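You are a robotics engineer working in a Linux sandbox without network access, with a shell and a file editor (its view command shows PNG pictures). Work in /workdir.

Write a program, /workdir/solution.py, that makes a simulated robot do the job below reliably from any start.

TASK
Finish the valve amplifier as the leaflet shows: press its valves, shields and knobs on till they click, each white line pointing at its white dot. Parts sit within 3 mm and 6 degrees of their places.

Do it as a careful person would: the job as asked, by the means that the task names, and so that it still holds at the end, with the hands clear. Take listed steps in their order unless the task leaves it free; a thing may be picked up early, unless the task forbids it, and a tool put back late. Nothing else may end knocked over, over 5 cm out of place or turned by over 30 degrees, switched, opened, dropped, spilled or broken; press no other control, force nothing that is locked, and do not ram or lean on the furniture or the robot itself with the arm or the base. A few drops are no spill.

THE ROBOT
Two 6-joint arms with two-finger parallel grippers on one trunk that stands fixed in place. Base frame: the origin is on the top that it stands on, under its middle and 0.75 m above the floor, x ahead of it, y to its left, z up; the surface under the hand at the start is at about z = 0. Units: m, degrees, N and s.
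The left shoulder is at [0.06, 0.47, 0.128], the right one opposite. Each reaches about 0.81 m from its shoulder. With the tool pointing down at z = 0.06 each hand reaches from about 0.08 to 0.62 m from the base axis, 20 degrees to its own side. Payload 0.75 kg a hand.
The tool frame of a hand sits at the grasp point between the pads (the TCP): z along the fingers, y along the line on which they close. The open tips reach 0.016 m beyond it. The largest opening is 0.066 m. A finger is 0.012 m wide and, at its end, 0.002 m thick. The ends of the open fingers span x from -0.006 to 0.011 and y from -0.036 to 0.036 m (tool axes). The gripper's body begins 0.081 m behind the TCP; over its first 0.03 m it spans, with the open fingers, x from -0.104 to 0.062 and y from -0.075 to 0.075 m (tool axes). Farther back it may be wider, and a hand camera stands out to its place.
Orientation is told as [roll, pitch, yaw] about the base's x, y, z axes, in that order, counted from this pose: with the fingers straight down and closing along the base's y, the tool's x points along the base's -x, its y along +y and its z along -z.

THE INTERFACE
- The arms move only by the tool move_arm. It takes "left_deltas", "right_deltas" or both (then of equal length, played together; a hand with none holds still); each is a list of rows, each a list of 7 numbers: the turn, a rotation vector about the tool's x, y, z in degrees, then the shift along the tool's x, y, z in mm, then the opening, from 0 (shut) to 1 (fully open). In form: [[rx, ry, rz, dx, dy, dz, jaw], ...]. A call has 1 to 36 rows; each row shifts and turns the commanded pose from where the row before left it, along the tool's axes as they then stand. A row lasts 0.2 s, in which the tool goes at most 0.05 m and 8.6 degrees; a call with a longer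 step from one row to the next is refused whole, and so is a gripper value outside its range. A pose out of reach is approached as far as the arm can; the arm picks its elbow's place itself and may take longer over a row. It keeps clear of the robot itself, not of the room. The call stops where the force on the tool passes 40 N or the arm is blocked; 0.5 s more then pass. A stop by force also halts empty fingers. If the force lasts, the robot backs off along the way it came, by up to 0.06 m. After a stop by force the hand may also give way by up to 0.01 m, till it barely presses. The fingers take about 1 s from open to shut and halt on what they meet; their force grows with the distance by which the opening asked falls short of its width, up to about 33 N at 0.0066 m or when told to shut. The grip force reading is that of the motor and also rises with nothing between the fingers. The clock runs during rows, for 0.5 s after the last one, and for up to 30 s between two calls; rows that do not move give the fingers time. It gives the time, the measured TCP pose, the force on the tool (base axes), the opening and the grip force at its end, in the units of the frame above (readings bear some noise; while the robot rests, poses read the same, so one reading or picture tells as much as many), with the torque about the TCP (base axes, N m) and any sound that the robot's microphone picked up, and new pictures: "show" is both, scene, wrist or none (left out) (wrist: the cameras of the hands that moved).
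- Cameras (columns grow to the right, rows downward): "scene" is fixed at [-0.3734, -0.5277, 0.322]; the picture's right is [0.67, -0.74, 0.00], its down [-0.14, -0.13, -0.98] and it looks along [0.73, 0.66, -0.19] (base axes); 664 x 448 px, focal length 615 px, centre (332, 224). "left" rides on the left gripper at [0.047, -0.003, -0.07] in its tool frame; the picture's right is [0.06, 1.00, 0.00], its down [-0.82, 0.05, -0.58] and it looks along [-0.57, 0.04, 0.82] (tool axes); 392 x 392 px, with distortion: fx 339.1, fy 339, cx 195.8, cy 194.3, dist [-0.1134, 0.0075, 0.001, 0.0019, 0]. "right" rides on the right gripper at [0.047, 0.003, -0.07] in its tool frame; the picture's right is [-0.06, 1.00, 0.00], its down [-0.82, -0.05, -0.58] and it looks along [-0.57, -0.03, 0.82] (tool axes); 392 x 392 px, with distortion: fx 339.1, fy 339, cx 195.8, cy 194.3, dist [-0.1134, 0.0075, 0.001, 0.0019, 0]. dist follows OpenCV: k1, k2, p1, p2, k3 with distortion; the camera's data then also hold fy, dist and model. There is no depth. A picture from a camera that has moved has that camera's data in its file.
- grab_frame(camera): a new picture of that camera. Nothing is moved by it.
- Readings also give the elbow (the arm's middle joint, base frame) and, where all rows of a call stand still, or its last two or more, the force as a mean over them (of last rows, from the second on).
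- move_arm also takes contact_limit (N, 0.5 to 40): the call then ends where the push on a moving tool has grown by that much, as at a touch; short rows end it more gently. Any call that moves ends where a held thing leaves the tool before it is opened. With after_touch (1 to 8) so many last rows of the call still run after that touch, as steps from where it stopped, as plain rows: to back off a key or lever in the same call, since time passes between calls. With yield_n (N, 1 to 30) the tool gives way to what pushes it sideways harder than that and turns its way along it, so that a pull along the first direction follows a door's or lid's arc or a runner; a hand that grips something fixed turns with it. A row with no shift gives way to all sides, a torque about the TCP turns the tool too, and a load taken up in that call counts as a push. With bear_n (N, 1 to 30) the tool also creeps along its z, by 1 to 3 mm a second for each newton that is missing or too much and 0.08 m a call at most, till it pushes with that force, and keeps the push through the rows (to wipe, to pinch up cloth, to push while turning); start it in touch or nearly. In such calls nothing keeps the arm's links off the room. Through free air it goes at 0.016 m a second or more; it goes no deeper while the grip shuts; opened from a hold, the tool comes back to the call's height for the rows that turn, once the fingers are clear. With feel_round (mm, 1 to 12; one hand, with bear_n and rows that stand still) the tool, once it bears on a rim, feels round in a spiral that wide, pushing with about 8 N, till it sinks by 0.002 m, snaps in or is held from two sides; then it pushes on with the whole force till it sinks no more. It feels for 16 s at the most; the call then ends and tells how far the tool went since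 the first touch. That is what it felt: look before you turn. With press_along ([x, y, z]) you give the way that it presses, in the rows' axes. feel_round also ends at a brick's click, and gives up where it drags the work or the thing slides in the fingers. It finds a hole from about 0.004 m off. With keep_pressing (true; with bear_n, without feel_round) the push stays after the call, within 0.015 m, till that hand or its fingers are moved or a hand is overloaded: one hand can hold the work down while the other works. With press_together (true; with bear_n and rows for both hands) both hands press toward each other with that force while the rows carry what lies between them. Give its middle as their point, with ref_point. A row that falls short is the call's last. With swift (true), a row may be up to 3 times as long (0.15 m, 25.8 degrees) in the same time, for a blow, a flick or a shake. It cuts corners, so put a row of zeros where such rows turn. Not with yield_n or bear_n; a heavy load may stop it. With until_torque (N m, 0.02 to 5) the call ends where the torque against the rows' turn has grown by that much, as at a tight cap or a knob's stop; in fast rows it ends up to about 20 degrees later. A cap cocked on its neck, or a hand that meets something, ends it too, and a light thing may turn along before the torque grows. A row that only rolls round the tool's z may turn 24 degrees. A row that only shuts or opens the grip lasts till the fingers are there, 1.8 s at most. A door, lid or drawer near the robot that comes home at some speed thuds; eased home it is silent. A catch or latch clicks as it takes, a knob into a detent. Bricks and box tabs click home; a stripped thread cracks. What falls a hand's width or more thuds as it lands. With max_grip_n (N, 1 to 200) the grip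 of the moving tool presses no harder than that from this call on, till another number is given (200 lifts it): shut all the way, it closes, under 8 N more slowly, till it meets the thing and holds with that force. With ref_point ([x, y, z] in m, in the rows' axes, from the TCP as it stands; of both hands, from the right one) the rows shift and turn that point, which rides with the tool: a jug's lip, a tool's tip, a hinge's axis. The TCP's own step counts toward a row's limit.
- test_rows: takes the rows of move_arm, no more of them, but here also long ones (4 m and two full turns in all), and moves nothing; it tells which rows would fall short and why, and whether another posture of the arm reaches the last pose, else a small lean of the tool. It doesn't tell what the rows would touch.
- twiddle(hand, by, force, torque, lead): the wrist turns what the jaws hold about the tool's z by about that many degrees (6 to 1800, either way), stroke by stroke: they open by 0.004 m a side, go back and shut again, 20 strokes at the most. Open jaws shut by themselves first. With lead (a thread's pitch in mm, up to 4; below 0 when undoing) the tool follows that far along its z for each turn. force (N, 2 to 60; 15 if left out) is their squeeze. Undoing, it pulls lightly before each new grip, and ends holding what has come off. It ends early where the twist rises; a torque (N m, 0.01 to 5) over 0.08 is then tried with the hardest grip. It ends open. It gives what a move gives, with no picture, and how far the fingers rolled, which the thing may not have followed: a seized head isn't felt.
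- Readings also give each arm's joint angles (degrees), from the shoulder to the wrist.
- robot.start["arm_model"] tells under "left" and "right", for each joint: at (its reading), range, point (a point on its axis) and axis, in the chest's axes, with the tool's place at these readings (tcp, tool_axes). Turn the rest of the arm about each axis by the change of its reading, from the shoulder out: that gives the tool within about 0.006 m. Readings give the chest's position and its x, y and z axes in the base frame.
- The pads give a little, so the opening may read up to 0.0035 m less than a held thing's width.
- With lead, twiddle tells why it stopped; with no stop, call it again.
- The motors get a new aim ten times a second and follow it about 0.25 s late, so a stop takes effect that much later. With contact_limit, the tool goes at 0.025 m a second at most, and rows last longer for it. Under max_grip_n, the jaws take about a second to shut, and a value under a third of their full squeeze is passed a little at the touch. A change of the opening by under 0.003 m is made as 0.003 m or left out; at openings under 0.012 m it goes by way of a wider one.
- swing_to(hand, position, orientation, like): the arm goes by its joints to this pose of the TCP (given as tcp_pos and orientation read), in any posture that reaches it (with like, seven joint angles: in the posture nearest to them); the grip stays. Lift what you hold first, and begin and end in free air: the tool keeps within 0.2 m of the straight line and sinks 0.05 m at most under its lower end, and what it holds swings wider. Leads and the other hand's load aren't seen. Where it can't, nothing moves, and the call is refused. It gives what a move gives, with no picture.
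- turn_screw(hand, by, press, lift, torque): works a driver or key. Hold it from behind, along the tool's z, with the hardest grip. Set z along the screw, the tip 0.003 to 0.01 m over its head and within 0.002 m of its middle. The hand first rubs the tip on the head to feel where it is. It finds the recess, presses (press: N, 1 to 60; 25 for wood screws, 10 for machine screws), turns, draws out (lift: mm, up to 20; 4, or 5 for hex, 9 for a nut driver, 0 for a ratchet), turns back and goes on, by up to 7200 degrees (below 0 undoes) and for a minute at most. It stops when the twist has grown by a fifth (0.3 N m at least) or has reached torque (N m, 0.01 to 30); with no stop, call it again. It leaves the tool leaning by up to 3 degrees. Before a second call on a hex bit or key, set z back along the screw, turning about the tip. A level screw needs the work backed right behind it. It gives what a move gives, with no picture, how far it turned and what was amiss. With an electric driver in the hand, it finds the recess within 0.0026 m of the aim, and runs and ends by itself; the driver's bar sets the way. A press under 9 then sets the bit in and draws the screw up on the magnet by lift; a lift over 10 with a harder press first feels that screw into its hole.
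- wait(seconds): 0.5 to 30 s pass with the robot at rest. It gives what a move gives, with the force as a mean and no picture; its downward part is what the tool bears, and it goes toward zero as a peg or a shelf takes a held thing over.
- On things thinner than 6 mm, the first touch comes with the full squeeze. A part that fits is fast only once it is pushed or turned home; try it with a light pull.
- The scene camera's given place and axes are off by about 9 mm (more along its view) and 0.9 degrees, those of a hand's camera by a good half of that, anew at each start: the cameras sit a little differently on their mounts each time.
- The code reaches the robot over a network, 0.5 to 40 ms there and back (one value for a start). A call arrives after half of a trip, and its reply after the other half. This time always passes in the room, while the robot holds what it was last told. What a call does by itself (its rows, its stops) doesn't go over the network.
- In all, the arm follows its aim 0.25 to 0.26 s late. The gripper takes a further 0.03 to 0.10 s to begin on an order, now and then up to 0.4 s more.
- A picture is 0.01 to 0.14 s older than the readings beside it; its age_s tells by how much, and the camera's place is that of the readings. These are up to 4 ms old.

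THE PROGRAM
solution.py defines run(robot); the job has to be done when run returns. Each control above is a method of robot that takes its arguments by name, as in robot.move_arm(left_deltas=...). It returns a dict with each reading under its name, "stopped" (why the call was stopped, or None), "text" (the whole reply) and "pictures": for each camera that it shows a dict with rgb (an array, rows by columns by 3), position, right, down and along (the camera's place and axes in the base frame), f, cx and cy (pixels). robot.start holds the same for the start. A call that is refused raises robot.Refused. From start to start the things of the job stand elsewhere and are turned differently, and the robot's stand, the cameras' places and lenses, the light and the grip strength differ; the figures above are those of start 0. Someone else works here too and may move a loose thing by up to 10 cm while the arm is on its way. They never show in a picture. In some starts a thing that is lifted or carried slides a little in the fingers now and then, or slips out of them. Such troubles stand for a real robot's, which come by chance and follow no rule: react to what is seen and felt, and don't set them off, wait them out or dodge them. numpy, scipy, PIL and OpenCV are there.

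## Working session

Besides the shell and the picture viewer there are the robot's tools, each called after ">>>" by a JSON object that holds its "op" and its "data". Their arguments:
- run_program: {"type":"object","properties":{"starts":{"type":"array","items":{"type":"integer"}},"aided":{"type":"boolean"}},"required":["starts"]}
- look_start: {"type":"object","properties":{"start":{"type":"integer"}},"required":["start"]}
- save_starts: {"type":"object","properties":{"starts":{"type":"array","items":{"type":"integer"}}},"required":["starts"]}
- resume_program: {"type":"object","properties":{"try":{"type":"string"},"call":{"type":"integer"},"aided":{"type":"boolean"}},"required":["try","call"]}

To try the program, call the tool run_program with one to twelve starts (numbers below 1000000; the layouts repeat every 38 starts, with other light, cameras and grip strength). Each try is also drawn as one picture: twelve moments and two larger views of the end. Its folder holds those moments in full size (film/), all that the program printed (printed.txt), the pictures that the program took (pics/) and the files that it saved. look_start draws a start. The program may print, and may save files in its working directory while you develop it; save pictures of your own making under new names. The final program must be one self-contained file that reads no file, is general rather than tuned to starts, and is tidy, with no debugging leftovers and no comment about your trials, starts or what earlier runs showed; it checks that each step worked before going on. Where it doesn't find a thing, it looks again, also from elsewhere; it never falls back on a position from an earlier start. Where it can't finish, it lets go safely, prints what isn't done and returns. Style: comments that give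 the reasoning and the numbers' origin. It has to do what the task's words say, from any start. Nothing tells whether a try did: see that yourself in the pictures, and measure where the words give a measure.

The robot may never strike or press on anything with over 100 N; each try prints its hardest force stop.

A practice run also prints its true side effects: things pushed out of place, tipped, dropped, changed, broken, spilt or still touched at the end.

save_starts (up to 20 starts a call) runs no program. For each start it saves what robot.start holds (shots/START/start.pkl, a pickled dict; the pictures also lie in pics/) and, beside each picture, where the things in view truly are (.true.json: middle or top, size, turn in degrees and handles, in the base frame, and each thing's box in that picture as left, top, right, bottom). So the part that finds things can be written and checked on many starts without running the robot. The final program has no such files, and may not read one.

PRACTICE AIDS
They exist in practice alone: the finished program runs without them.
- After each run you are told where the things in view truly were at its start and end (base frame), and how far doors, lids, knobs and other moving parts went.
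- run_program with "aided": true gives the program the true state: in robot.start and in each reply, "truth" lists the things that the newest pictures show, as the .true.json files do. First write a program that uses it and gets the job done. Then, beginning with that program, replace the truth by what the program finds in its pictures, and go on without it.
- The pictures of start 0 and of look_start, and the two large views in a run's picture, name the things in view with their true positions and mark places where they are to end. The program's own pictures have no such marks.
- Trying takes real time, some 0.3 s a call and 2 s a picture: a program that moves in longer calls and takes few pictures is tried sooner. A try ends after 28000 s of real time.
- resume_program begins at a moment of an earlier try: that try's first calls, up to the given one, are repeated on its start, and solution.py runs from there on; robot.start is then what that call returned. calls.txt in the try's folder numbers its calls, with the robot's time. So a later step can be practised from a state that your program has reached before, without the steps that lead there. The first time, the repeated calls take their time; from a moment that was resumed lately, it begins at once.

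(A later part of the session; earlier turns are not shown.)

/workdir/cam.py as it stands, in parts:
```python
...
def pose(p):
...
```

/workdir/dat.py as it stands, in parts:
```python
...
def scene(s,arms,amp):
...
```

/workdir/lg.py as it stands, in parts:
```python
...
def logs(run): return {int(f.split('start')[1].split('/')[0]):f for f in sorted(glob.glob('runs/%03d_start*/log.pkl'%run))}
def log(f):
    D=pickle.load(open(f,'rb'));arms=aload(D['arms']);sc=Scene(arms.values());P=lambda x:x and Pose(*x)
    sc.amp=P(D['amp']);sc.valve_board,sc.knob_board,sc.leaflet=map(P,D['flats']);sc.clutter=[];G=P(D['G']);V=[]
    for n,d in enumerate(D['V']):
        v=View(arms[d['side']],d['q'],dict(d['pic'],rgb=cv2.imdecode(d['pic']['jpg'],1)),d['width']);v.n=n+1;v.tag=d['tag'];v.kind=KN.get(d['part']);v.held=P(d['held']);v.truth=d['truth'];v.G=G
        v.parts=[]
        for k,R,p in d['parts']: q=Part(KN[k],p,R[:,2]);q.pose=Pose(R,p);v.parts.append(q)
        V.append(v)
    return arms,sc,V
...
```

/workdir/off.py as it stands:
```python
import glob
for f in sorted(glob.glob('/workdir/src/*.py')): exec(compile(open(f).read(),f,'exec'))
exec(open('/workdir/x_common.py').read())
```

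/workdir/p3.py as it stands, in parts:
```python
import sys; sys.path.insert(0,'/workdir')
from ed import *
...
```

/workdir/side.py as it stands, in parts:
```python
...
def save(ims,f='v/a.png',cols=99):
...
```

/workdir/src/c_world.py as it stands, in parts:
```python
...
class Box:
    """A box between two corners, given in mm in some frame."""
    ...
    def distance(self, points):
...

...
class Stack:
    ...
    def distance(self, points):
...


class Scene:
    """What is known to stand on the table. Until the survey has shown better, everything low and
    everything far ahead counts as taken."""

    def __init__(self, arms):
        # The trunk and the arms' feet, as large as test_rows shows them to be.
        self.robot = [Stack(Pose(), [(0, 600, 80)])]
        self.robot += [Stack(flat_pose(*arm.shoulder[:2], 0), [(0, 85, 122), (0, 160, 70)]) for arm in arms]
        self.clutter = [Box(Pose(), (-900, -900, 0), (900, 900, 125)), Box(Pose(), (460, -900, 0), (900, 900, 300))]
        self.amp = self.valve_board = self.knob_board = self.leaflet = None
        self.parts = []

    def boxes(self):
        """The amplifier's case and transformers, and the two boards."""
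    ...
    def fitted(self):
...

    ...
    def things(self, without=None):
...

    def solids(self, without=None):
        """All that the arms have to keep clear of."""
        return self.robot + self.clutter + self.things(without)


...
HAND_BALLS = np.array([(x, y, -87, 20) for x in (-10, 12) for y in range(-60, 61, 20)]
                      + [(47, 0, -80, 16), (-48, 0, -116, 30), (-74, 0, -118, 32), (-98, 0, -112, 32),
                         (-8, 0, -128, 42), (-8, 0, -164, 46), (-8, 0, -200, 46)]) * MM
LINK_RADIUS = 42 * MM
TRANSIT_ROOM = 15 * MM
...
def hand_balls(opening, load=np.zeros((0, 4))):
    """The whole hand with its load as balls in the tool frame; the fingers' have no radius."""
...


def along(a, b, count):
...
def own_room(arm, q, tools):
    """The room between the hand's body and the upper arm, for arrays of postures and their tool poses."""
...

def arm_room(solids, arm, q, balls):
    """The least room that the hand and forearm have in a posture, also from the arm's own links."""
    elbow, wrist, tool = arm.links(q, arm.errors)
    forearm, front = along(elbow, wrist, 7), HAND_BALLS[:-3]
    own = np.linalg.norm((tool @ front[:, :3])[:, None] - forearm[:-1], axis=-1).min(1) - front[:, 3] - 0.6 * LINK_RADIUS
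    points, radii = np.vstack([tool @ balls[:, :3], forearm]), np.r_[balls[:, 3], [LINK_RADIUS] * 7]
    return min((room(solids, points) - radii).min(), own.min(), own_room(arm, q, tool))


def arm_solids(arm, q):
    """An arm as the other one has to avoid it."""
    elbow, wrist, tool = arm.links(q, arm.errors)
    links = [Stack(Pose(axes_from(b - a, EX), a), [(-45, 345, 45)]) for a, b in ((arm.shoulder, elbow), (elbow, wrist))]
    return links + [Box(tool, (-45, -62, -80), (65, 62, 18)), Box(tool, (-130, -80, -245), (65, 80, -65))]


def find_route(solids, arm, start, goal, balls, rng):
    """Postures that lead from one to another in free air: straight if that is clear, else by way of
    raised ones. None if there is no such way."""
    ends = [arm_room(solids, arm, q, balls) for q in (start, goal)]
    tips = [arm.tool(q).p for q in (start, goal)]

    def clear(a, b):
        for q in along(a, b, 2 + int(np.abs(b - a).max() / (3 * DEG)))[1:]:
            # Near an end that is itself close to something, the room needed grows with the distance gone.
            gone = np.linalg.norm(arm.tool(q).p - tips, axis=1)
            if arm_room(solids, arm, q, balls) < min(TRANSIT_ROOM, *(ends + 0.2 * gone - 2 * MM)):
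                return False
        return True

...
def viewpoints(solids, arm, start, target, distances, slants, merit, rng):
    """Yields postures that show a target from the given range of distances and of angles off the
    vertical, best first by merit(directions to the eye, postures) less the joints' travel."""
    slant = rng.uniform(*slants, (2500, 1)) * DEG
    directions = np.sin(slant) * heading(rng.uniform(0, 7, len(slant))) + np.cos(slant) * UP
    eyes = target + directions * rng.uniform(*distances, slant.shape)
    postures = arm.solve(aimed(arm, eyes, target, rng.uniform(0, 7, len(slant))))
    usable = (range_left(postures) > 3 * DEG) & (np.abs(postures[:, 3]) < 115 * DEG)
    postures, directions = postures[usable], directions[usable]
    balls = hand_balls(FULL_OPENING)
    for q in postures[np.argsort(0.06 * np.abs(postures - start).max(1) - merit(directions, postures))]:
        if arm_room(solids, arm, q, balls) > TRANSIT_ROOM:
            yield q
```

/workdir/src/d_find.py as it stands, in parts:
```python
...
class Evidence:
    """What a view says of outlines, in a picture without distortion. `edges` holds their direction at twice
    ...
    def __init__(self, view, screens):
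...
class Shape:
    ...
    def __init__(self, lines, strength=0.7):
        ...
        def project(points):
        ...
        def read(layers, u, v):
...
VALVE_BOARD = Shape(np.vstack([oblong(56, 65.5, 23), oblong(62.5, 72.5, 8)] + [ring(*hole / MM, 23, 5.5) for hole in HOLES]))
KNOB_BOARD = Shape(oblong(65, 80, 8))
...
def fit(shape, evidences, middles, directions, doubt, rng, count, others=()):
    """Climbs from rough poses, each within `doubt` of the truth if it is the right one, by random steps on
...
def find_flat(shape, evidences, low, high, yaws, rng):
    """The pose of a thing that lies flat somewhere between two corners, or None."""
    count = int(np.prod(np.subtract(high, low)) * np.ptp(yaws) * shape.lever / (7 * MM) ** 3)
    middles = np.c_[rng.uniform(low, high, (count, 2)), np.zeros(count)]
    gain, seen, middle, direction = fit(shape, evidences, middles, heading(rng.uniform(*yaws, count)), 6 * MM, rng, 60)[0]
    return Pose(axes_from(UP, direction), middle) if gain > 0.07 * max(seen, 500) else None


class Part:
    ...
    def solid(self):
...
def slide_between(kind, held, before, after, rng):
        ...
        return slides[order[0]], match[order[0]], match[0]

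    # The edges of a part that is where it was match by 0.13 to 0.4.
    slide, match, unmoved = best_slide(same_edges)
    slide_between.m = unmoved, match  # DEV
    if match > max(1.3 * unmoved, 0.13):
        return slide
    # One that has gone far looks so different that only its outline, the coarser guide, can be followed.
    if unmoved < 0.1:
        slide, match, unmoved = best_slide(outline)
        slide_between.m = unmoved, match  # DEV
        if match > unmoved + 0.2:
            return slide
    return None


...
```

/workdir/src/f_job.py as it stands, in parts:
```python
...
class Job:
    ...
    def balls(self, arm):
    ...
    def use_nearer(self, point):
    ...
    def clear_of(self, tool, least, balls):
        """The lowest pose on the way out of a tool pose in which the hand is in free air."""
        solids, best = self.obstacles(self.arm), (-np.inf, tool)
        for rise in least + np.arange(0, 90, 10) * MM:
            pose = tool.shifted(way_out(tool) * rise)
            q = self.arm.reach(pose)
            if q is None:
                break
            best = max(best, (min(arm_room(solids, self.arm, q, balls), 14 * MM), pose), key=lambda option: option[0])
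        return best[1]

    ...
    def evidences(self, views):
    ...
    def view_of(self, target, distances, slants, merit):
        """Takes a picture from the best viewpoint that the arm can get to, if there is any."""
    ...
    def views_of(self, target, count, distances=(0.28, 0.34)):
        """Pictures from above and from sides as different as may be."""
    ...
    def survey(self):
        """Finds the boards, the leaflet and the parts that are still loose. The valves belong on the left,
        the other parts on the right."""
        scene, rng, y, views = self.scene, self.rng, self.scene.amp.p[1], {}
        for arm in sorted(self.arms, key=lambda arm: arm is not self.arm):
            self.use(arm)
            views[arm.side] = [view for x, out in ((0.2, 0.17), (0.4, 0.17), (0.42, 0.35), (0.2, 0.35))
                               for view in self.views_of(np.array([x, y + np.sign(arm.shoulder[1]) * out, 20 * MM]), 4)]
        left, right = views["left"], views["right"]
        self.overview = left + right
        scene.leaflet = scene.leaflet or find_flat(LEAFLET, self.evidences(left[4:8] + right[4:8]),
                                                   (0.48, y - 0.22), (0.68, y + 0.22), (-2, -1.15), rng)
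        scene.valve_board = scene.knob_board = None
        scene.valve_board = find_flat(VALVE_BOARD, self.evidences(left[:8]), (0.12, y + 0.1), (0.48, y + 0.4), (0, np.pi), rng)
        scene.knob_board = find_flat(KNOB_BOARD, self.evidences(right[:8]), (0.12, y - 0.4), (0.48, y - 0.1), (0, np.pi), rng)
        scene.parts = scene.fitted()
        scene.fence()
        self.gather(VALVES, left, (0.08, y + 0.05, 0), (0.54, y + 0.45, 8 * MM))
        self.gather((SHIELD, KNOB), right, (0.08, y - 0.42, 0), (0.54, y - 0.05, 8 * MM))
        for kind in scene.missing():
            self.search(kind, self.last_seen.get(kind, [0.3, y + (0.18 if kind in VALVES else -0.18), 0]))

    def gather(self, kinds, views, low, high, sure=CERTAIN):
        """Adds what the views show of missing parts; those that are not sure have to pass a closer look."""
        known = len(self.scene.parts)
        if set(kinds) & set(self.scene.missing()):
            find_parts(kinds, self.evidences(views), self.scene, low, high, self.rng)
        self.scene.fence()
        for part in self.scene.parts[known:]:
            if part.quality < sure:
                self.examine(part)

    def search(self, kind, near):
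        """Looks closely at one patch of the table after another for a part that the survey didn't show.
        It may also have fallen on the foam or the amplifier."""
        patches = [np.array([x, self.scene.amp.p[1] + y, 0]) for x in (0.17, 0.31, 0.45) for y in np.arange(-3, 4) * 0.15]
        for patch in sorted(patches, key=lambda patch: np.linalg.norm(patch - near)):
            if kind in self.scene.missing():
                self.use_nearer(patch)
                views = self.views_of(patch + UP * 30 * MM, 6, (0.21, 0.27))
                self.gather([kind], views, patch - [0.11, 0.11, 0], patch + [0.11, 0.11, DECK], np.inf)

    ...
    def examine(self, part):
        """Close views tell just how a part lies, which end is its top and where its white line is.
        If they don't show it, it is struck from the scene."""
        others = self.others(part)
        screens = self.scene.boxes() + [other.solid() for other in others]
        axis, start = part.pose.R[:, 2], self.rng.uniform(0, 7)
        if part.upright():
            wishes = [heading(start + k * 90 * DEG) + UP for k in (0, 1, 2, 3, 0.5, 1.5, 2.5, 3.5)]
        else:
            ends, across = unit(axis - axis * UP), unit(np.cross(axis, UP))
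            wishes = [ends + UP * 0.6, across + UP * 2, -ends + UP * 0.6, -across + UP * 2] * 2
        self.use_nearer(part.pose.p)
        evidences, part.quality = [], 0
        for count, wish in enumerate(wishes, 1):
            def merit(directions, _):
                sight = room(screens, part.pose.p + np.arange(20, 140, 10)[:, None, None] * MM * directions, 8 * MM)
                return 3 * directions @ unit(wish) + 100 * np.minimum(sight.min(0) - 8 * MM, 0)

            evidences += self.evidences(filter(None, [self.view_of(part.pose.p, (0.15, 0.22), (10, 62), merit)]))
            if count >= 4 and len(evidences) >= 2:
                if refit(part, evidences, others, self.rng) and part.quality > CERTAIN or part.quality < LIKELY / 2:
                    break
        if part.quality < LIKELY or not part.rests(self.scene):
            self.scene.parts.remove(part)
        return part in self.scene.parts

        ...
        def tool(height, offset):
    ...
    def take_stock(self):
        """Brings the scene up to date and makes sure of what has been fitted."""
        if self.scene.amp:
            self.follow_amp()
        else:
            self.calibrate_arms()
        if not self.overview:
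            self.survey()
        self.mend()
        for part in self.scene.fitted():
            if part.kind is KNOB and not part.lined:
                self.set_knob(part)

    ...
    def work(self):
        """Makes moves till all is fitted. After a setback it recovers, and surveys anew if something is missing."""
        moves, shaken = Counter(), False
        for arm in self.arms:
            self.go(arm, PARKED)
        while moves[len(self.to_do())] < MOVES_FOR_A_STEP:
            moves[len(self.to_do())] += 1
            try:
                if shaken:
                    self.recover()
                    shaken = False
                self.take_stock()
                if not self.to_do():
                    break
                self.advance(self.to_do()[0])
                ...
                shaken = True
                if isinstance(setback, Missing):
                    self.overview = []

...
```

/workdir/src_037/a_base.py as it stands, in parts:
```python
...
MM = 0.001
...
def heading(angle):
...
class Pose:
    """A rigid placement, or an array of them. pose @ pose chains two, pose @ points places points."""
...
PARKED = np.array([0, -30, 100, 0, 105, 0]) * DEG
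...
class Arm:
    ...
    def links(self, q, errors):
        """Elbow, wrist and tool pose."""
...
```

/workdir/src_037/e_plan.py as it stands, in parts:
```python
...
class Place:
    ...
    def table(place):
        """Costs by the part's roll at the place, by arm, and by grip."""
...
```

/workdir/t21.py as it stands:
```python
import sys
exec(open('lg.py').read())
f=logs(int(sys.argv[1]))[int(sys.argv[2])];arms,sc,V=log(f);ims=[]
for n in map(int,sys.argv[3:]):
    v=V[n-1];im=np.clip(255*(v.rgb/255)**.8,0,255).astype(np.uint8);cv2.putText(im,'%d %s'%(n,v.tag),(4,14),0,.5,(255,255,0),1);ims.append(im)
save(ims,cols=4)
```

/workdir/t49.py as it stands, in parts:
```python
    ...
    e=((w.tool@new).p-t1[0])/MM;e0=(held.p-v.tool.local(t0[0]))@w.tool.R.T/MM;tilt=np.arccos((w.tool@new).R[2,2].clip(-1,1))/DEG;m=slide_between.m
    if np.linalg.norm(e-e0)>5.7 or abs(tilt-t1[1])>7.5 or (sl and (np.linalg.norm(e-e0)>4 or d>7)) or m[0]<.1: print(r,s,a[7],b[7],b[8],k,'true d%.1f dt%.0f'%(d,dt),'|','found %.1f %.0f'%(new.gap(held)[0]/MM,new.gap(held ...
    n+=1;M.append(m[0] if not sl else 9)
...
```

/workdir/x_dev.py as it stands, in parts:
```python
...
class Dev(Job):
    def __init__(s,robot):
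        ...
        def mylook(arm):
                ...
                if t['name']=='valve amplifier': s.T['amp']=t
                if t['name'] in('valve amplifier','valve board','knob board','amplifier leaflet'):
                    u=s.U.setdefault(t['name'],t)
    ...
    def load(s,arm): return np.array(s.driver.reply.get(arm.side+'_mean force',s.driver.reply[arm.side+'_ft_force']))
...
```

```bash
cd /workdir; export OMP_NUM_THREADS=1 OPENBLAS_NUM_THREADS=1; python3 - <<'E'
import sys;sys.path.insert(0,'/workdir');from ed import *
sub('d',"if unmoved < 0.1:","if unmoved < 0.04:")
sub('d',"match > unmoved + 0.2:","match > unmoved + 0.1:")
E
sed -i "s/or m\[0\]<.1/or m[0]<0/" t49.py; python3 t49.py | grep -v "36 16 148"; sed -i '/slide_between.m = /d' src/d_find.py; head -30 runs/037_start25/log.txt | cut -c1-200
```

```text
35 8 227 230 line knob true d3.3 dt6 | found 3.7 9 err [ 0.5 -0.3 -0.1] tilt 9/7 m -0.01 0.28
35 8 227 231 hover knob true d3.6 dt1 | found 3.8 7 err [ 0.6 -1.2  0.4] tilt 4/4 m -0.01 0.35
35 8 246 249 line knob true d6.5 dt31 | found 3.6 26 err [ 1.7 -0.4 -3.9] tilt 19/38 m 0.17 0.27
35 8 246 250 line knob true d7.4 dt33 | found 3.9 27 err [ 2.2 -0.5 -5.7] tilt 20/41 m 0.15 0.26
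36 15 75 77 down short valve true d3.3 dt8 | none err [-3.3  0.2  0.2] tilt 0/8 m 0.16 0.19
36 16 160 161 hover shield true d6.1 dt16 | found 4.1 16 err [ 1.5 -0.2  1.8] tilt 106/106 m -0.19 0.28
36 18 91 93 down short valve true d2.6 dt16 | found 4.7 9 err [-2.2  0.6 -0.2] tilt 7/18 m 0.02 0.14
36 21 111 115 down tall valve true d2.9 dt8 | none err [1.1 2.7 0.3] tilt 28/36 m 0.20 0.25
37 22 118 119 hover short valve true d4.1 dt8 | none err [0.6 2.3 3.3] tilt 0/8 m 0.14 0.16
37 31 132 133 hover shield true d17.5 dt3 | found 16.8 3 err [-1.8  0.6  2. ] tilt 3/3 m -0.17 -0.01
179 0.588660788935656 [ 6.2 13.5 19.6 26.1 34.6]
 186  19 cal [0.31 0.07 0.  ] cpu 9
 375  55 examine tall valve [257. 279.  31.] n 4 q0.02 f193 l0.00 e-73.8,2.9,-27.0 t0/0 y-111.7 GONE
 375  55 search
 578  89 examine short valve [259. 276.  44.] n 4 q0.26 f708 l0.34 e-1.5,-0.3,-1.1 t0/0 y1.9 GONE
 928 147 examine short valve [272.  27.  85.] n 4 q-0.13 f98  e9.9,-186.8,39.5 t54/0 y164.8 GONE
1170 189 searched ['short valve', 'tall valve']
1170 189 search
1242 199 examine tall valve [403. 193.  16.] n 4 q0.14 f354  e-1.0,1.1,0.5 t91/91 
1266 203 examine tall valve [260. 211.  31.] n 4 q0.03 f158 l0.03 e-76.7,-13.9,-7.0 t0/91 GONE
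1326 213 examine tall valve [255. 277.  31.] n 4 q0.01 f171 l0.01 e-81.5,51.6,-6.8 t0/91 GONE
1376 223 examine tall valve [260. 211.  31.] n 4 q0.01 f200 l0.02 e-76.1,-14.5,-5.6 t0/91 GONE
1461 239 examine tall valve [260. 275.  32.] n 4 q-0.00 f178 l0.01 e-76.5,50.2,-5.4 t0/91 GONE
1785 297 examine tall valve [230.  53.  88.] n 4 q-0.03 f96  e-106.7,-172.3,51.1 t33/91 GONE
2023 339 searched ['short valve', 'tall valve']
2023 339 survey [1, 0, 1] shi91:0.31 shi89:0.35 kno3:0.25 kno2:0.26 kno1:0.25 tal91:0.14 MISSING cpu 345
2023 339 SETBACK no short valve is to be seen
2036 340 amp [0.54 0.07]
2226 376 examine tall valve [335. 225.  38.] n 4 q0.13 f359  e-1.1,0.3,0.6 t89/91 
2244 380 examine tall valve [403. 192.  15.] n 4 q0.17 f521  e-1.1,0.9,0.2 t89/91 
2244 380 survey [1, 1, 1] sho0:0.28 sho1:0.27 tal89:0.13 tal89:0.17 shi90:0.29 shi89:0.38 kno2:0.26 kno1:0.27 kno6:0.19  cpu 384
2280 384 examine short valve [259. 276.  43.] n 4 q0.29 f589 l0.49 e-1.7,0.0,-1.6 t0/0 y0.2 
2280 384 plan short valve left c0.3 r5.1 h41 b-5 p2 roll180 g5.2 > GOAL [235.  67.  86.] cpu 388
2312 386    pre0.24 [closed w28.2 e-1.8,-0.6,-1.6 t0/0 y0.2]
2344 389    [L0.1 c0.90 e-0.2,-0.4,-1.2 t0/1 y0.2] 8:7.0 2:1.6 [L0.0 c0.83 e-0.1,0.4,-0.3 t0/1 y-0.0] F14:13 F18:19 F22:20 <snap> F26:24 d[ 0.2 -0.  -2.8] [pressed w28.2 e0.1,-0.6,-1.0 t0/0 y-0.1]
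2345 390   put e0.0,-0.3,0.0 t0/0 y0.0 CLICKED
2349 391 amp [0.11 0.04]
2369 395 examine short valve [261. 215.  44.] n 4 q0.29 f561 l0.52 e-1.4,-0.1,-1.3 t0/0 y-0.3 
2369 395 plan short valve left c0.0 r4.9 h54 b2 p-3 roll179 g4.9 > GOAL [285.  67.  86.] cpu 395
2399 397    pre0.26 [closed w26.2 e-1.4,0.1,-1.3 t0/0 y-0.3]
2430 400    [L0.4 c0.93 e-0.8,0.7,-0.6 t0/0 y-0.0] 8:6.7 2:1.3 [L-0.1 c0.80 e0.1,-0.0,-0.6 t0/0 y0.0] F14:12 F18:20 <snap> F22:25 d[ 0.1 -0.3 -2.7] [pressed w26.2 e0.2,0.6,-1.2 t0/0 y-0.0]
```

```bash
cd /workdir; export OMP_NUM_THREADS=1 OPENBLAS_NUM_THREADS=1; cat > t53.py <<'E'
# replays the board search of first surveys
exec(open('lg.py').read())
import sys,time
np.set_printoptions(precision=2,suppress=True,linewidth=200)
def ff(shape, evidences, low, high, yaws, rng):
    count = int(np.prod(np.subtract(high, low)) * np.ptp(yaws) * shape.lever / (7 * MM) ** 3)
    middles = np.c_[rng.uniform(low, high, (count, 2)), np.zeros(count)]
    return fit(shape, evidences, middles, heading(rng.uniform(*yaws, count)), 6 * MM, rng, 60)[0]
for run in map(int,sys.argv[1].split(',')):
  for s,f in logs(run).items():
    if len(sys.argv)>2 and str(s) not in sys.argv[2:]: continue
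    arms,sc,V=log(f);S=[v for v in V if v.tag=='survey'][:32];y=sc.amp.p[1];vb,kb=sc.valve_board,sc.knob_board;sc.valve_board=sc.knob_board=None;o=[]
    for side,shape,nm,lo,hi in (('left',VALVE_BOARD,'valve board',(0.12, y + 0.1), (0.48, y + 0.4)),('right',KNOB_BOARD,'knob board',(0.12, y - 0.4), (0.48, y - 0.1))):
        W=[v for v in S if v.arm.side==side];T=[t for v in W for t in v.truth if t['name']==nm][0];c=W[0].G@np.array(T['centre']);E=[Evidence(v,sc.boxes()) for v in W[:8]]
        o.append(nm[0]+str(((c-[0,y,0])[:2]/MM).round()))
        for seed in range(3 if len(sys.argv)>2 else 1):
            g,sn,m,d=ff(shape,E,lo,hi,(0,np.pi),np.random.default_rng(seed));o.append('%.0f/%.0f=%.2f e%.0f'%(g,sn,g/max(sn,500),np.linalg.norm((m-c)[:2])/MM))
    print(run,s,*o,flush=True)
E
python3 t53.py 37 25; python3 t53.py 36,37
```

```text
37 25 v[296. 175.] 366/5884=0.06 e2 366/5884=0.06 e2 366/5884=0.06 e2 k[ 288. -238.] 1616/2604=0.62 e1 1615/2604=0.62 e1 1616/2604=0.62 e1
36 11 v[301. 213.] 1142/5924=0.19 e0 k[ 262. -209.] 1209/2578=0.47 e1
36 15 v[294. 215.] 1488/5724=0.26 e1 k[ 302. -209.] 909/2236=0.41 e1
36 16 v[294. 217.] 2029/5463=0.37 e1 k[ 311. -204.] 1523/2885=0.53 e2
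36 18 v[298. 233.] 2009/5434=0.37 e1 k[ 289. -203.] 958/2652=0.36 e1
36 2 v[295. 243.] 1905/5853=0.33 e2 k[ 297. -184.] 1466/2884=0.51 e1
36 20 v[296. 224.] 1284/5363=0.24 e0 k[ 298. -194.] 943/2466=0.38 e1
36 21 v[291. 215.] 1910/5306=0.36 e0 k[ 280. -204.] 1154/2605=0.44 e0
36 3 v[296. 196.] 1507/5316=0.28 e1 k[ 307. -222.] 1024/2403=0.43 e1
36 4 v[289. 207.] 967/5486=0.18 e0 k[ 303. -250.] 1088/2484=0.44 e1
36 6 v[300. 219.] 1660/5341=0.31 e1 k[ 300. -208.] 1234/2541=0.49 e1
36 8 v[301. 215.] 1929/5181=0.37 e0 k[ 303. -223.] 1222/2377=0.51 e1
36 9 v[300. 203.] 1413/5929=0.24 e1 k[ 316. -224.] 1335/2821=0.47 e1
37 18 v[298. 233.] 2013/5420=0.37 e1 k[ 289. -203.] 1021/2652=0.39 e1
37 22 v[293. 217.] 1378/4855=0.28 e1 k[ 302. -210.] 1115/2551=0.44 e1
37 23 v[245. 191.] 1584/5194=0.30 e2 k[ 212. -244.] 796/2182=0.36 e4
37 24 v[302. 228.] 1328/5830=0.23 e1 k[ 298. -199.] 1130/2758=0.41 e0
37 25 v[296. 175.] 366/5884=0.06 e2 k[ 288. -238.] 1616/2604=0.62 e1
37 26 v[290. 200.] 460/5656=0.08 e2 k[ 296. -231.] 1009/2309=0.44 e1
37 30 v[302. 206.] 1283/5680=0.23 e1 k[ 299. -223.] 1065/2427=0.44 e0
37 31 v[300. 207.] 1339/5927=0.23 e1 k[ 306. -232.] 818/2513=0.33 e2
37 32 v[298. 215.] 1321/5414=0.24 e1 k[ 302. -233.] 781/2432=0.32 e2
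37 33 v[297. 197.] 957/5339=0.18 e1 k[ 260. -239.] 522/2243=0.23 e2
37 34 v[293. 191.] 1374/5642=0.24 e1 k[ 274. -224.] 925/2284=0.40 e2
37 35 v[291. 215.] 662/5065=0.13 e1 k[ 304. -214.] 862/2388=0.36 e1
```

```bash
cd /workdir; export OMP_NUM_THREADS=1 OPENBLAS_NUM_THREADS=1; cat > t54.py <<'E'
exec(open('lg.py').read())
import sys,time
for s,f in logs(37).items():
    arms,sc,V=log(f);S=[v for v in V if v.tag=='survey'][:32];y=sc.amp.p[1];sc.valve_board=sc.knob_board=None;o=[];rng=np.random.default_rng(0)
    for side,shape,nm,lo,hi in (('left',VALVE_BOARD,'valve board',(0.12, y + 0.1), (0.48, y + 0.4)),('right',KNOB_BOARD,'knob board',(0.12, y - 0.4), (0.48, y - 0.1))):
        W=[v for v in S if v.arm.side==side];T=[t for v in W for t in v.truth if t['name']==nm][0];c=W[0].G@np.array(T['centre']);E=[Evidence(v,sc.boxes()) for v in W[:8]]
        count = int(np.prod(np.subtract(hi, lo)) * np.pi * shape.lever / (7 * MM) ** 3);M = np.c_[rng.uniform(lo, hi, (count, 2)), np.zeros(count)];M=M[np.linalg.norm((M-c)[:,:2],axis=1)>.04]
        g,sn,m,d=fit(shape,E,M,heading(rng.uniform(0,np.pi,len(M))),6*MM,rng,60)[0];o.append('%.0f/%.0f=%.2f e%.0f'%(g,sn,g/max(sn,500),np.linalg.norm((m-c)[:2])/MM))
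    print(s,*o,flush=True)
E
python3 t54.py; python3 t21.py 37 25 21 22 25 27
```

```text
18 -59/1783=-0.03 e137 273/2642=0.10 e30
22 -272/5066=-0.05 e12 170/2499=0.07 e46
23 6/2027=0.00 e135 274/608=0.45 e273
24 -189/2324=-0.08 e126 276/2576=0.11 e37
25 -570/3924=-0.15 e120 485/2529=0.19 e36
26 -164/2757=-0.06 e136 278/2568=0.11 e54
30 -238/2500=-0.10 e153 200/2349=0.09 e48
31 -254/5638=-0.05 e25 286/951=0.30 e130
32 -340/2913=-0.12 e144 227/2492=0.09 e53
33 -326/1509=-0.22 e247 203/2033=0.10 e21
34 -449/5519=-0.08 e34 46/2438=0.02 e53
35 164/1115=0.15 e195 211/1528=0.14 e45
```

View /workdir/v/a.png

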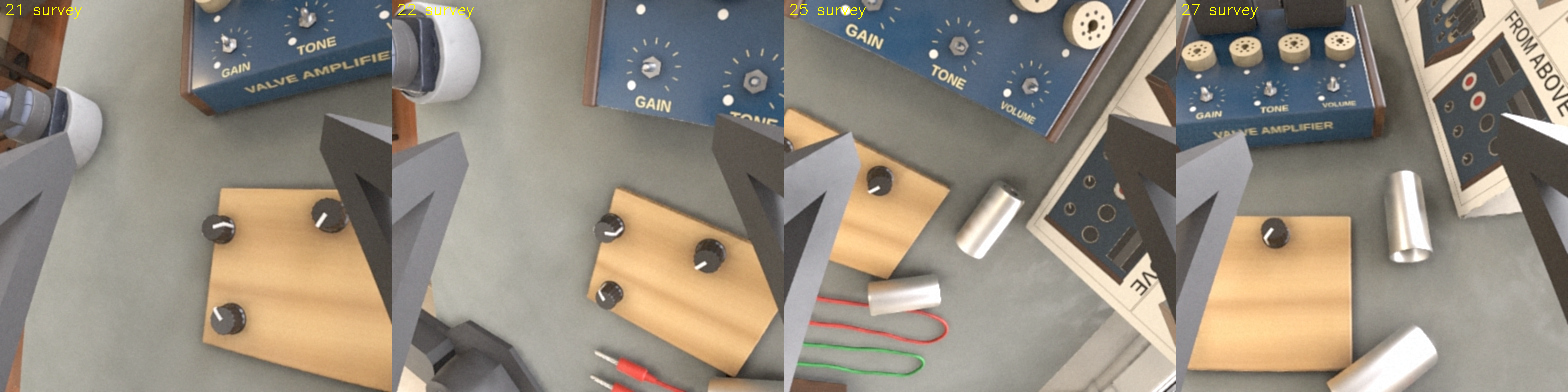

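```bash
cd /workdir; export OMP_NUM_THREADS=1 OPENBLAS_NUM_THREADS=1; cat > t55.py <<'E'
exec(open('lg.py').read())
f=logs(37)[25];arms,sc,V=log(f);W=[v for v in V if v.tag=='survey' and v.arm.side=='left'];b=sc.valve_board;ims=[]
for v in [W[0],W[1],W[5],W[6]]:
    im=v.rgb.copy()
    for l in v.project(b@VALVE_BOARD.lines.mean(1)[::2]): cv2.circle(im,tuple((l*16).astype(int)),14,(0,255,0),-1,cv2.LINE_AA,4)
    ims.append(im)
save(ims,cols=4)
E
python3 t55.py
```

```text
(no output)
```

View /workdir/v/a.png

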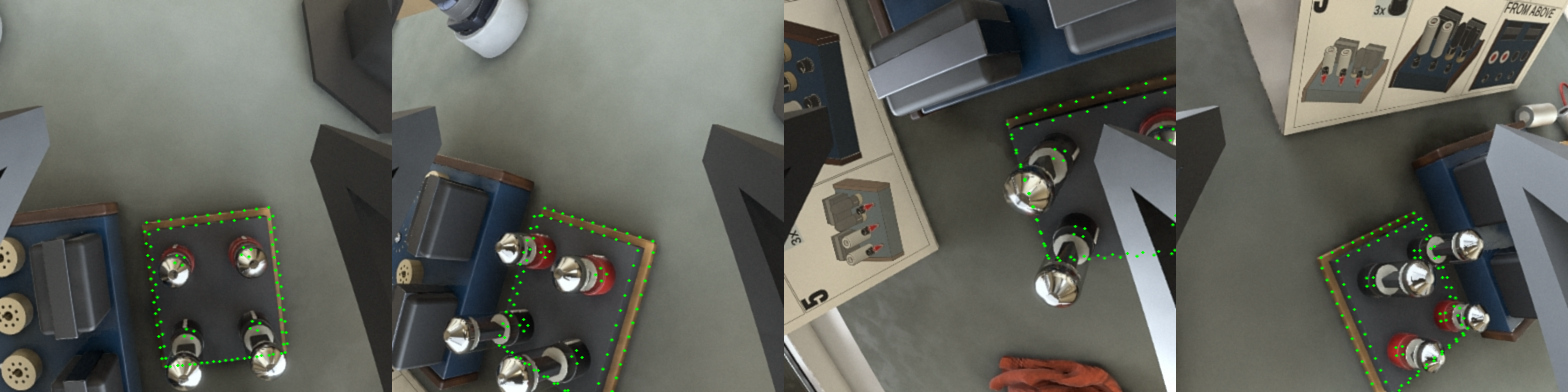

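```bash
cd /workdir; export OMP_NUM_THREADS=1 OPENBLAS_NUM_THREADS=1; python3 - <<'E'
exec(open('lg.py').read())
np.set_printoptions(precision=0,suppress=True,linewidth=200)
f=logs(37)[25];D=pickle.load(open(f,'rb'));last=None
for n,d in enumerate(D['V'][:380],1):
    T=sorted([(round(t['centre'][0]*100),round(t['centre'][1]*100),round(t['tilt']/30)) for t in d['truth'] if t['name']=='tall valve'])
    if len(T)==2 and T!=last: print(n,d['t'],d['tag'],d['side'],T);last=T
arms,sc,V=log(f);print(arms['left'].tool(PARKED).p/MM)
for m in D['M']:
    if 330<m['t1']<700:
        a=arms[m['side']];B=hand_balls(m['w']);z=[((a.tool(q)@B[:,:3])[:,2]-B[:,3]).min() for q in np.linspace(m['q0'],m['path'][-1],12)]
        if min(z)<.11: print(m['t1'],m['side'],a.tool(m['q1']).p/MM,min(z)/MM)
E
grep -E "HEARD|STOP|MOVED" runs/037_start25/log.txt | head
```

```text
1 12.2 cal left [(33, 22, 0), (33, 28, 0)]
55 374.8 examine left [(33, 28, 0), (40, 19, 3)]
88 572.8 examine left [(34, 23, 3), (40, 19, 3)]
[260. 466. 321.]
353.9 left [340. 345. 128.] 95.21608666933852
363.8 left [200. 335. 114.] 83.12803445647174
370.0 left [216. 224. 104.] 80.34354480052143
374.1 left [312. 225. 108.] 75.47688002511913
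394.5 left [316. 215. 230.] 75.78482213569956
406.3 left [318. 314. 175.] 96.02646025015778
411.2 left [238. 252. 157.] 95.28093062502796
464.5 left [257. 231. 157.] 82.06378399103785
467.9 left [216. 115. 189.] 81.20823125115366
472.2 left [198. 308. 172.] 108.4018791639616
476.0 left [109. 269. 154.] 107.0715756662938
528.2 left [233. 435. 155.] 101.75416560556624
531.6 left [245. 327. 150.] 97.86890276497623
563.2 left [217. 333.  81.] 49.543874786572516
567.6 left [290. 302. 124.] 47.155706790123396
572.1 left [318. 204. 144.] 96.12354993031138
577.7 left [240. 240. 115.] 83.27433023568786
581.1 left [263. 146. 169.] 84.59335578471646
2832 447   MOVED valve board [-2.  2.  0.] -1.0
```

```bash
cd /workdir; export OMP_NUM_THREADS=1 OPENBLAS_NUM_THREADS=1; python3 - <<'E'
import sys;sys.path.insert(0,'/workdir');from ed import *
cut('c','def arm_room(solids','def arm_solids','''def arm_rooms(solids, arm, q, balls):
    """The room that the hand and forearm have in a posture: from the arm's own links, the table and each solid."""
    elbow, wrist, tool = arm.links(q, arm.errors)
    forearm, front = along(elbow, wrist, 7), HAND_BALLS[:-3]
    own = np.linalg.norm((tool @ front[:, :3])[:, None] - forearm[:-1], axis=-1).min(1) - front[:, 3] - 0.6 * LINK_RADIUS
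    points, radii = np.vstack([tool @ balls[:, :3], forearm]), np.r_[balls[:, 3], [LINK_RADIUS] * 7]
    gaps = np.array([points[:, 2]] + [solid.distance(points) for solid in solids]) - radii
    return np.r_[own.min(), own_room(arm, q, tool), gaps.min(1)]


''')
sub('c',"ends = [arm_room(solids, arm, q, balls) for q in (start, goal)]","ends = np.array([arm_rooms(solids, arm, q, balls) for q in (start, goal)])")
sub('c',"""            # Near an end that is itself close to something, the room needed grows with the distance gone.
            gone = np.linalg.norm(arm.tool(q).p - tips, axis=1)
            if arm_room(solids, arm, q, balls) < min(TRANSIT_ROOM, *(ends + 0.2 * gone - 2 * MM)):
""","""            # From something that an end is itself close to, the room needed grows with the distance gone.
            gone = np.linalg.norm(arm.tool(q).p - tips, axis=1, keepdims=True)
            if np.any(arm_rooms(solids, arm, q, balls) < np.minimum((ends + 0.2 * gone - 2 * MM).min(0), TRANSIT_ROOM)):
""")
sub('c',"if arm_room(solids, arm, q, balls) > TRANSIT_ROOM:","if arm_rooms(solids, arm, q, balls).min() > TRANSIT_ROOM:")
sub('f',"min(arm_room(solids, self.arm, q, balls), 14 * MM)","min(*arm_rooms(solids, self.arm, q, balls), 14 * MM)")
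cut('c','''    """What is known to stand on the table. Until''','    def __init__(self, arms)','''    """What is known to stand on the table. Until the survey has shown better, everything far ahead counts
    as taken, and so does everything up to the height of the transformers and of standing valves."""

''')
sub('c',"""        self.clutter = [Box(Pose(), (-900, -900, 0), (900, 900, 125)), Box(Pose(), (460, -900, 0), (900, 900, 300))]
""","""        self.clutter = [Box(Pose(), (-900, -900, 0), (900, 900, 125)), Box(Pose(), (460, -900, 0), (900, 900, 300))]
        self.surveyed = False
""")
sub('c',"        return self.robot + self.clutter + self.things(without)","""        unknown = [] if self.surveyed else [Box(Pose(), (-900, -900, 0), (900, 900, 105))]
        return self.robot + self.clutter + unknown + self.things(without)""")
sub('d',"if gain > 0.07 * max(seen, 500) else None","if gain > 0.02 * max(seen, 2500) else None")
sub('f',"""        if not self.overview:
            self.survey()""","""        if not self.scene.surveyed:
            self.survey()""")
sub('f',"""                if isinstance(setback, Missing):
                    self.overview = []""","""                if isinstance(setback, Missing):
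                    self.scene.surveyed = False""")
cut('f',"        scene.valve_board = find_flat(VALVE_BOARD, self.evidences(left[:8])","        scene.parts = scene.fitted()","""        scene.valve_board = self.find_board(VALVE_BOARD, left[:8], y + 0.25)
        scene.knob_board = self.find_board(KNOB_BOARD, right[:8], y - 0.25)
""")
sub('f',"""[0.3, y + (0.18 if kind in VALVES else -0.18), 0]))
""",'''[0.3, y + (0.18 if kind in VALVES else -0.18), 0]))
        scene.surveyed = True

    def find_board(self, shape, views, y):
        """Where the given views don't show a board, more are taken of the place beside the amplifier."""
        middle = np.array([0.3, y, 0])
        for _ in range(3):
            board = find_flat(shape, self.evidences(views), middle[:2] - (0.18, 0.15), middle[:2] + (0.18, 0.15), (0, np.pi), self.rng)
            if board:
                break
            self.use_nearer(middle)
            views = self.views_of(middle, 6)
        return board
''')
sub('f',"self.view_of(part.pose.p, (0.15, 0.22), (10, 62), merit)","self.view_of(part.pose.p, distances, (10, 62), merit)")
sub('f',"""        evidences, part.quality = [], 0
""","""        evidences, part.quality = [], 0
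        distances = (0.15, 0.22) if self.scene.surveyed else (0.2, 0.28)
""")
sub('f',"6, (0.21, 0.27))","6, (0.22, 0.28))")
E
grep -n "surveyed\|overview" src/*.py; sed -i 's/sc.clutter=\[\];/sc.clutter=[];sc.surveyed=True;/' lg.py; grep -n "clutter" dat.py t45.py off.py
```

```text
src/c_world.py:47:        self.surveyed = False
src/c_world.py:85:        """Beyond the surveyed part of the table, other things count as standing everywhere."""
src/c_world.py:97:        unknown = [] if self.surveyed else [Box(Pose(), (-900, -900, 0), (900, 900, 105))]
src/f_job.py:31:        self.overview, self.last_seen = [], {}
src/f_job.py:248:        self.overview = left + right
src/f_job.py:260:        scene.surveyed = True
src/f_job.py:296:        for view in self.overview:
src/f_job.py:316:        distances = (0.15, 0.22) if self.scene.surveyed else (0.2, 0.28)
src/f_job.py:645:        if not self.scene.surveyed:
src/f_job.py:688:                    self.scene.surveyed = False
dat.py:28:    sc.valve_board,sc.knob_board,sc.leaflet=(Pose(*F[s,n]) for n in('valve board','knob board','amplifier leaflet'));sc.clutter=[];return sc
```

```bash
cd /workdir; export OMP_NUM_THREADS=1 OPENBLAS_NUM_THREADS=1; cat > t56.py <<'E'
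# replays find_route on the transits of a run
exec(open('lg.py').read())
import sys,time
np.set_printoptions(precision=0,suppress=True,linewidth=200)
for run in map(int,sys.argv[1].split(',')):
 for s,f in logs(run).items():
    if len(sys.argv)>2 and str(s) not in sys.argv[2:]: continue
    arms,sc,V=log(f);D=pickle.load(open(f,'rb'));M=D['M'];rng=np.random.default_rng(0);n=bad=vias=0;t0=time.time();i=0;T=np.array([d['t'] for d in D['V']]);worst=0
    while i<len(M):
        m=M[i];j=i
        if m['who']!='go': i+=1;continue
        while j+1<len(M) and M[j+1]['who']=='go' and M[j+1]['who2']==m['who2'] and M[j+1]['side']==m['side'] and not np.any((T>M[j]['t1']-.01)&(T<M[j+1]['t0']+.01)): j+=1
        e=M[j];i0=i;i=j+1
        if m['who2']!='approach' and M[i0-1]['who']=='go': continue
        k=np.searchsorted(T,e['t1'])
        if k>=len(V) or V[k].tag in('cal','survey','search'): continue
        v=V[k];sc.parts=list(v.parts);a=arms[m['side']];load=np.zeros((0,4))
        if m['held']:
            if v.held is None: continue
            sk=v.held@v.kind.skin[::3];load=np.c_[sk,0*sk[:,0]];p=(a.tool(m['q0'])@v.held).p
            sc.parts.remove(min([x for x in sc.parts if x.kind is v.kind],key=lambda x:np.linalg.norm((x.pose.p-p)[:2])))
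        t=time.time();r=find_route(sc.solids(),a,m['q0'],e['path'][-1],hand_balls(m['w'],load),rng);n+=1;worst=max(worst,time.time()-t)
        if not r: bad+=1;print('  none',m['t0'],m['who2'],m['held'],a.tool(m['q0']).p/MM,a.tool(e['path'][-1]).p/MM)
        else: vias+=len(r)>1
    print(run,s,n,'bad',bad,'vias',vias,'%.0fs worst %.1f'%(time.time()-t0,worst),flush=True)
E
python3 t56.py 37 & python3 t56.py 36; wait
```

```text
36 11 40 bad 0 vias 21 5s worst 1.1
37 18 50 bad 0 vias 25 7s worst 1.7
36 15 48 bad 0 vias 27 7s worst 1.0
37 22 55 bad 0 vias 31 7s worst 1.8
36 16 61 bad 0 vias 31 7s worst 0.7
36 18 19 bad 0 vias 5 1s worst 0.4
37 23 47 bad 0 vias 27 11s worst 2.6
37 24 45 bad 0 vias 22 5s worst 0.5
36 2 65 bad 0 vias 29 10s worst 2.3
37 25 39 bad 0 vias 19 3s worst 0.5
37 26 36 bad 0 vias 22 8s worst 2.7
36 20 47 bad 0 vias 24 10s worst 3.4
36 21 55 bad 0 vias 25 8s worst 2.1
36 3 41 bad 0 vias 23 6s worst 1.3
36 4 39 bad 0 vias 21 4s worst 0.5
  none 1013.4 approach True [361.  30. 215.] [ 347. -209.   89.]
37 30 63 bad 1 vias 30 21s worst 14.6
36 6 46 bad 0 vias 27 5s worst 1.0
37 31 40 bad 0 vias 22 4s worst 0.6
36 8 60 bad 0 vias 37 11s worst 3.9
37 32 53 bad 0 vias 30 12s worst 2.8
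36 9 41 bad 0 vias 22 4s worst 0.4
37 33 42 bad 0 vias 22 8s worst 3.9
37 34 35 bad 0 vias 17 3s worst 0.5
37 35 50 bad 0 vias 29 8s worst 2.4
```

```bash
cd /workdir; export OMP_NUM_THREADS=1 OPENBLAS_NUM_THREADS=1; python3 an.py 37 30; awk '$1>940 && $1<1130' runs/037_start30/log.txt | cut -c1-250; python3 t35.py 37 30 985 1045 | cut -c1-170; python3 t51.py 37 30 1021 | tail -4
```

```text
== start 30 moves 17 slid 3
 970 129 plan shield right c0.6 r4.5 h53 b1 p-17 roll-24 g8.0 > GOAL [358.  31.  88.] cpu 103
1011 132    SLID[1.3 0.  2.7],2 [hover e0.0,0.4,-0.5 t2/1]
1011 132 SETBACK a shield has slid so that the hand has no room
1470 177 plan knob left c7.8 r3.8 h12 b11 p-41 roll132 g4.9 > UP [413. 328.   9.] cpu 135
1495 178    pre0.35
1495 178 SETBACK the hand met something on its way down
1662 200 examine knob [ 228. -165.   -9.] n 8 q0.10 f7  e-92.8,-11.7,-25.5 t71/0 y49.0 GONE
1662 200 SETBACK a knob is not where it was
2036 257   put e-0.0,0.1,0.0 t0/0 y-4.0 CLICKED
2056 261 knob miss 4.4 4.5/1.16 4.3/1.18 4.5/1.21 e-0.0,0.1,0.0 t0/0 y-4.0
2142 272 plan knob right c21.8 r3.5 h8 b11 p-118 roll90 g4.6 > LIE [163. -39.  12.] cpu 192
2527 312 END 0 sync [0.33 0.76 1.  ] [2.01 0.8  1.  ]
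 970 129 examine shield [ 344. -208.   46.] n 4 q0.34 f372  e0.5,-0.1,-0.3 t0/0 
 970 129 plan shield right c0.6 r4.5 h53 b1 p-17 roll-24 g8.0 > GOAL [358.  31.  88.] cpu 103
1003 131    pre0.33 [closed w35.0 e0.5,-0.0,-0.3 t0/0]
1011 132    SLID[1.3 0.  2.7],2 [hover e0.0,0.4,-0.5 t2/1]
1011 132 SETBACK a shield has slid so that the hand has no room
1040 134    [hover e0.6,0.3,-0.5 t0/1] [down w35.0 e0.5,-0.0,-0.4 t0/0]
1041 135   put e0.5,-0.1,-0.3 t0/0 
1048 136 amp [0.08 0.03]
1082 140 examine shield [ 343. -208.   46.] n 4 q0.30 f330  e-0.2,0.1,-0.3 t0/0 
1082 140 plan shield right c0.6 r4.5 h50 b2 p-17 roll-19 g9.2 > GOAL [358.  31.  88.] cpu 112
1117 142    pre0.33 [closed w35.7 e0.6,-0.3,-0.3 t0/0]
986 slide sink True goal [ 345.7 -209.3  101.9] miss [-0.5  0.8 -0.2] F [-1.2 -2.  -0.3] own201
987 slide sink True goal [ 345.9 -209.4   95. ] miss [ 0.1 -1.1 -0.4] F [-2.5 -3.1 -1.2] own201
988 slide sink True goal [ 345.6 -208.1   88.2] miss [ 0.4  1.6 -0.3] F [3.2 3.  1.1] own200
990 slide sink True goal [ 345.3 -209.5   81.2] miss [-0.3 -0.5  0.3] F [-1.1 -3.6 -0.6] own200
991 slide sink True goal [ 345.6 -208.5   76.3] miss [ 0.1 -0.2 -1.4] F [-1.1 -3.1 -0.7] own199
992 slide sink True goal [ 345.5 -208.4   72.8] miss [ 1.  -0.4 -1.5] F [-0.1  0.  -1.2] own199
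994 slide sink True goal [ 344.8 -208.3   68.4] miss [ 0.8 -1.3  0.4] F [-1.  -1.7 -1. ] own199
995 slide sink True goal [ 344.8 -207.6   64.5] miss [ 1.  -1.   0.4] F [-2.9 -2.8 -1.6] own199
996 settle grasp True goal [ 345.5 -208.6   62.5] miss [-0.4  0.5  1.2] F [-2.1 -3.   0.1] own198
998 settle grasp True goal [ 345.5 -208.6   62.5] miss [ 0.8  0.2 -0.2] F [ 2.6  2.5 -0.2] own198
999 settle grasp True goal [ 345.5 -208.6   62.5] miss [ 0.3 -0.1 -0.3] F [-0.3  0.  -0.3] own198
1003 slide withdraw True goal [ 345.9 -208.6   87.3] miss [ 0.2 -0.  -2.2] F [-1.3 -1.  -0.8] own200
1005 go approach True goal [ 335.6 -189.3  131. ] miss [1.7 1.6 0.1] F [3.1 4.6 1.7] own199
1008 go approach True goal [361.4  31.2 302.1] miss [0.1 1.7 3.1] F [-2.8 -4.4 -3.8] own210
1010 go approach True goal [358.8  32.6 188.6] miss [ 2.2 -2.4  0.8] F [4.6 8.8 3.3] own210
1013 slide withdraw True goal [361.1  30.3 214. ] miss [-0.1 -0.2  1. ] F [2.6 6.7 3.5] own210
1015 go approach True goal [372.2  25.8 284.1] miss [ 1.5  3.6 -6.7] F [10.  14.8  8.4] own210
1019 go approach True goal [ 379.7 -246.5  128.8] miss [ 1.   0.1 -1.4] F [ 0.  -0.6 -2.4] own201
1021 go approach True goal [ 346.9 -209.2   89.2] miss [-1.9  0.5 -2.4] F [-1.6 -2.  -1.7] own201
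1024 settle descend True goal [ 346.9 -209.2   86.9] miss [ 0.2 -0.6  0.2] F [ 2.1  2.6 -0.1] own201
1026 slide sink True goal [ 346.9 -209.2   79.9] miss [-1.5 -2.  -1.3] F [-3.2 -4.6 -2.8] own200
1027 slide sink True goal [ 348.1 -207.7   76.3] miss [-0.9 -0.7  0.2] F [-1.4 -1.3  0.7] own200
1028 slide sink True goal [ 348.  -208.3   74.3] miss [ 0.5 -0.7  0.8] F [-0.5 -1.  -1.4] own200
1030 settle put True goal [ 346.9 -209.2   70.2] miss [-1.  -0.1  0.2] F [-0.7 -0.3 -1.5] own200
1031 settle put True goal [ 346.9 -209.2   70.2] miss [0.6 0.2 0.3] F [1.9 2.2 0.8] own200
1032 settle put True goal [ 346.9 -209.2   70.2] miss [ 0.1 -0.3  0.5] F [-1.6 -1.3 -0.1] own200
1034 settle put True goal [ 346.9 -209.2   70.2] miss [ 0.1 -0.2  0.1] F [-0.1  0.2 -0.4] own200
1035 slide put True goal [ 346.9 -209.2   63.7] miss [-0.2 -0.1  1.2] F [-2.3 -2.2  4.6] own199
1040 slide withdraw True goal [ 346.7 -209.3  125. ] miss [-0.8 -0.3 -2.2] F [1.3 2.3 0. ] own203
z [ 0.2 -0.1 -1. ] x [-0.9  0.4 -0.3] y [0.4 0.9 0. ] [ 0.1 -0.5  0.1]
[ 351.5 -213.5   93.9] -7 23 [ 344. -208.   46.] load
[ 350.  -212.    92.4] -4 23 [ 344. -208.   46.] load
[ 348.5 -210.6   90.8] -2 23 [ 344. -208.   46.] load
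[ 346.9 -209.2   89.2] -1 23 [ 344. -208.   46.] [ 8.  17.5 16. ]
```

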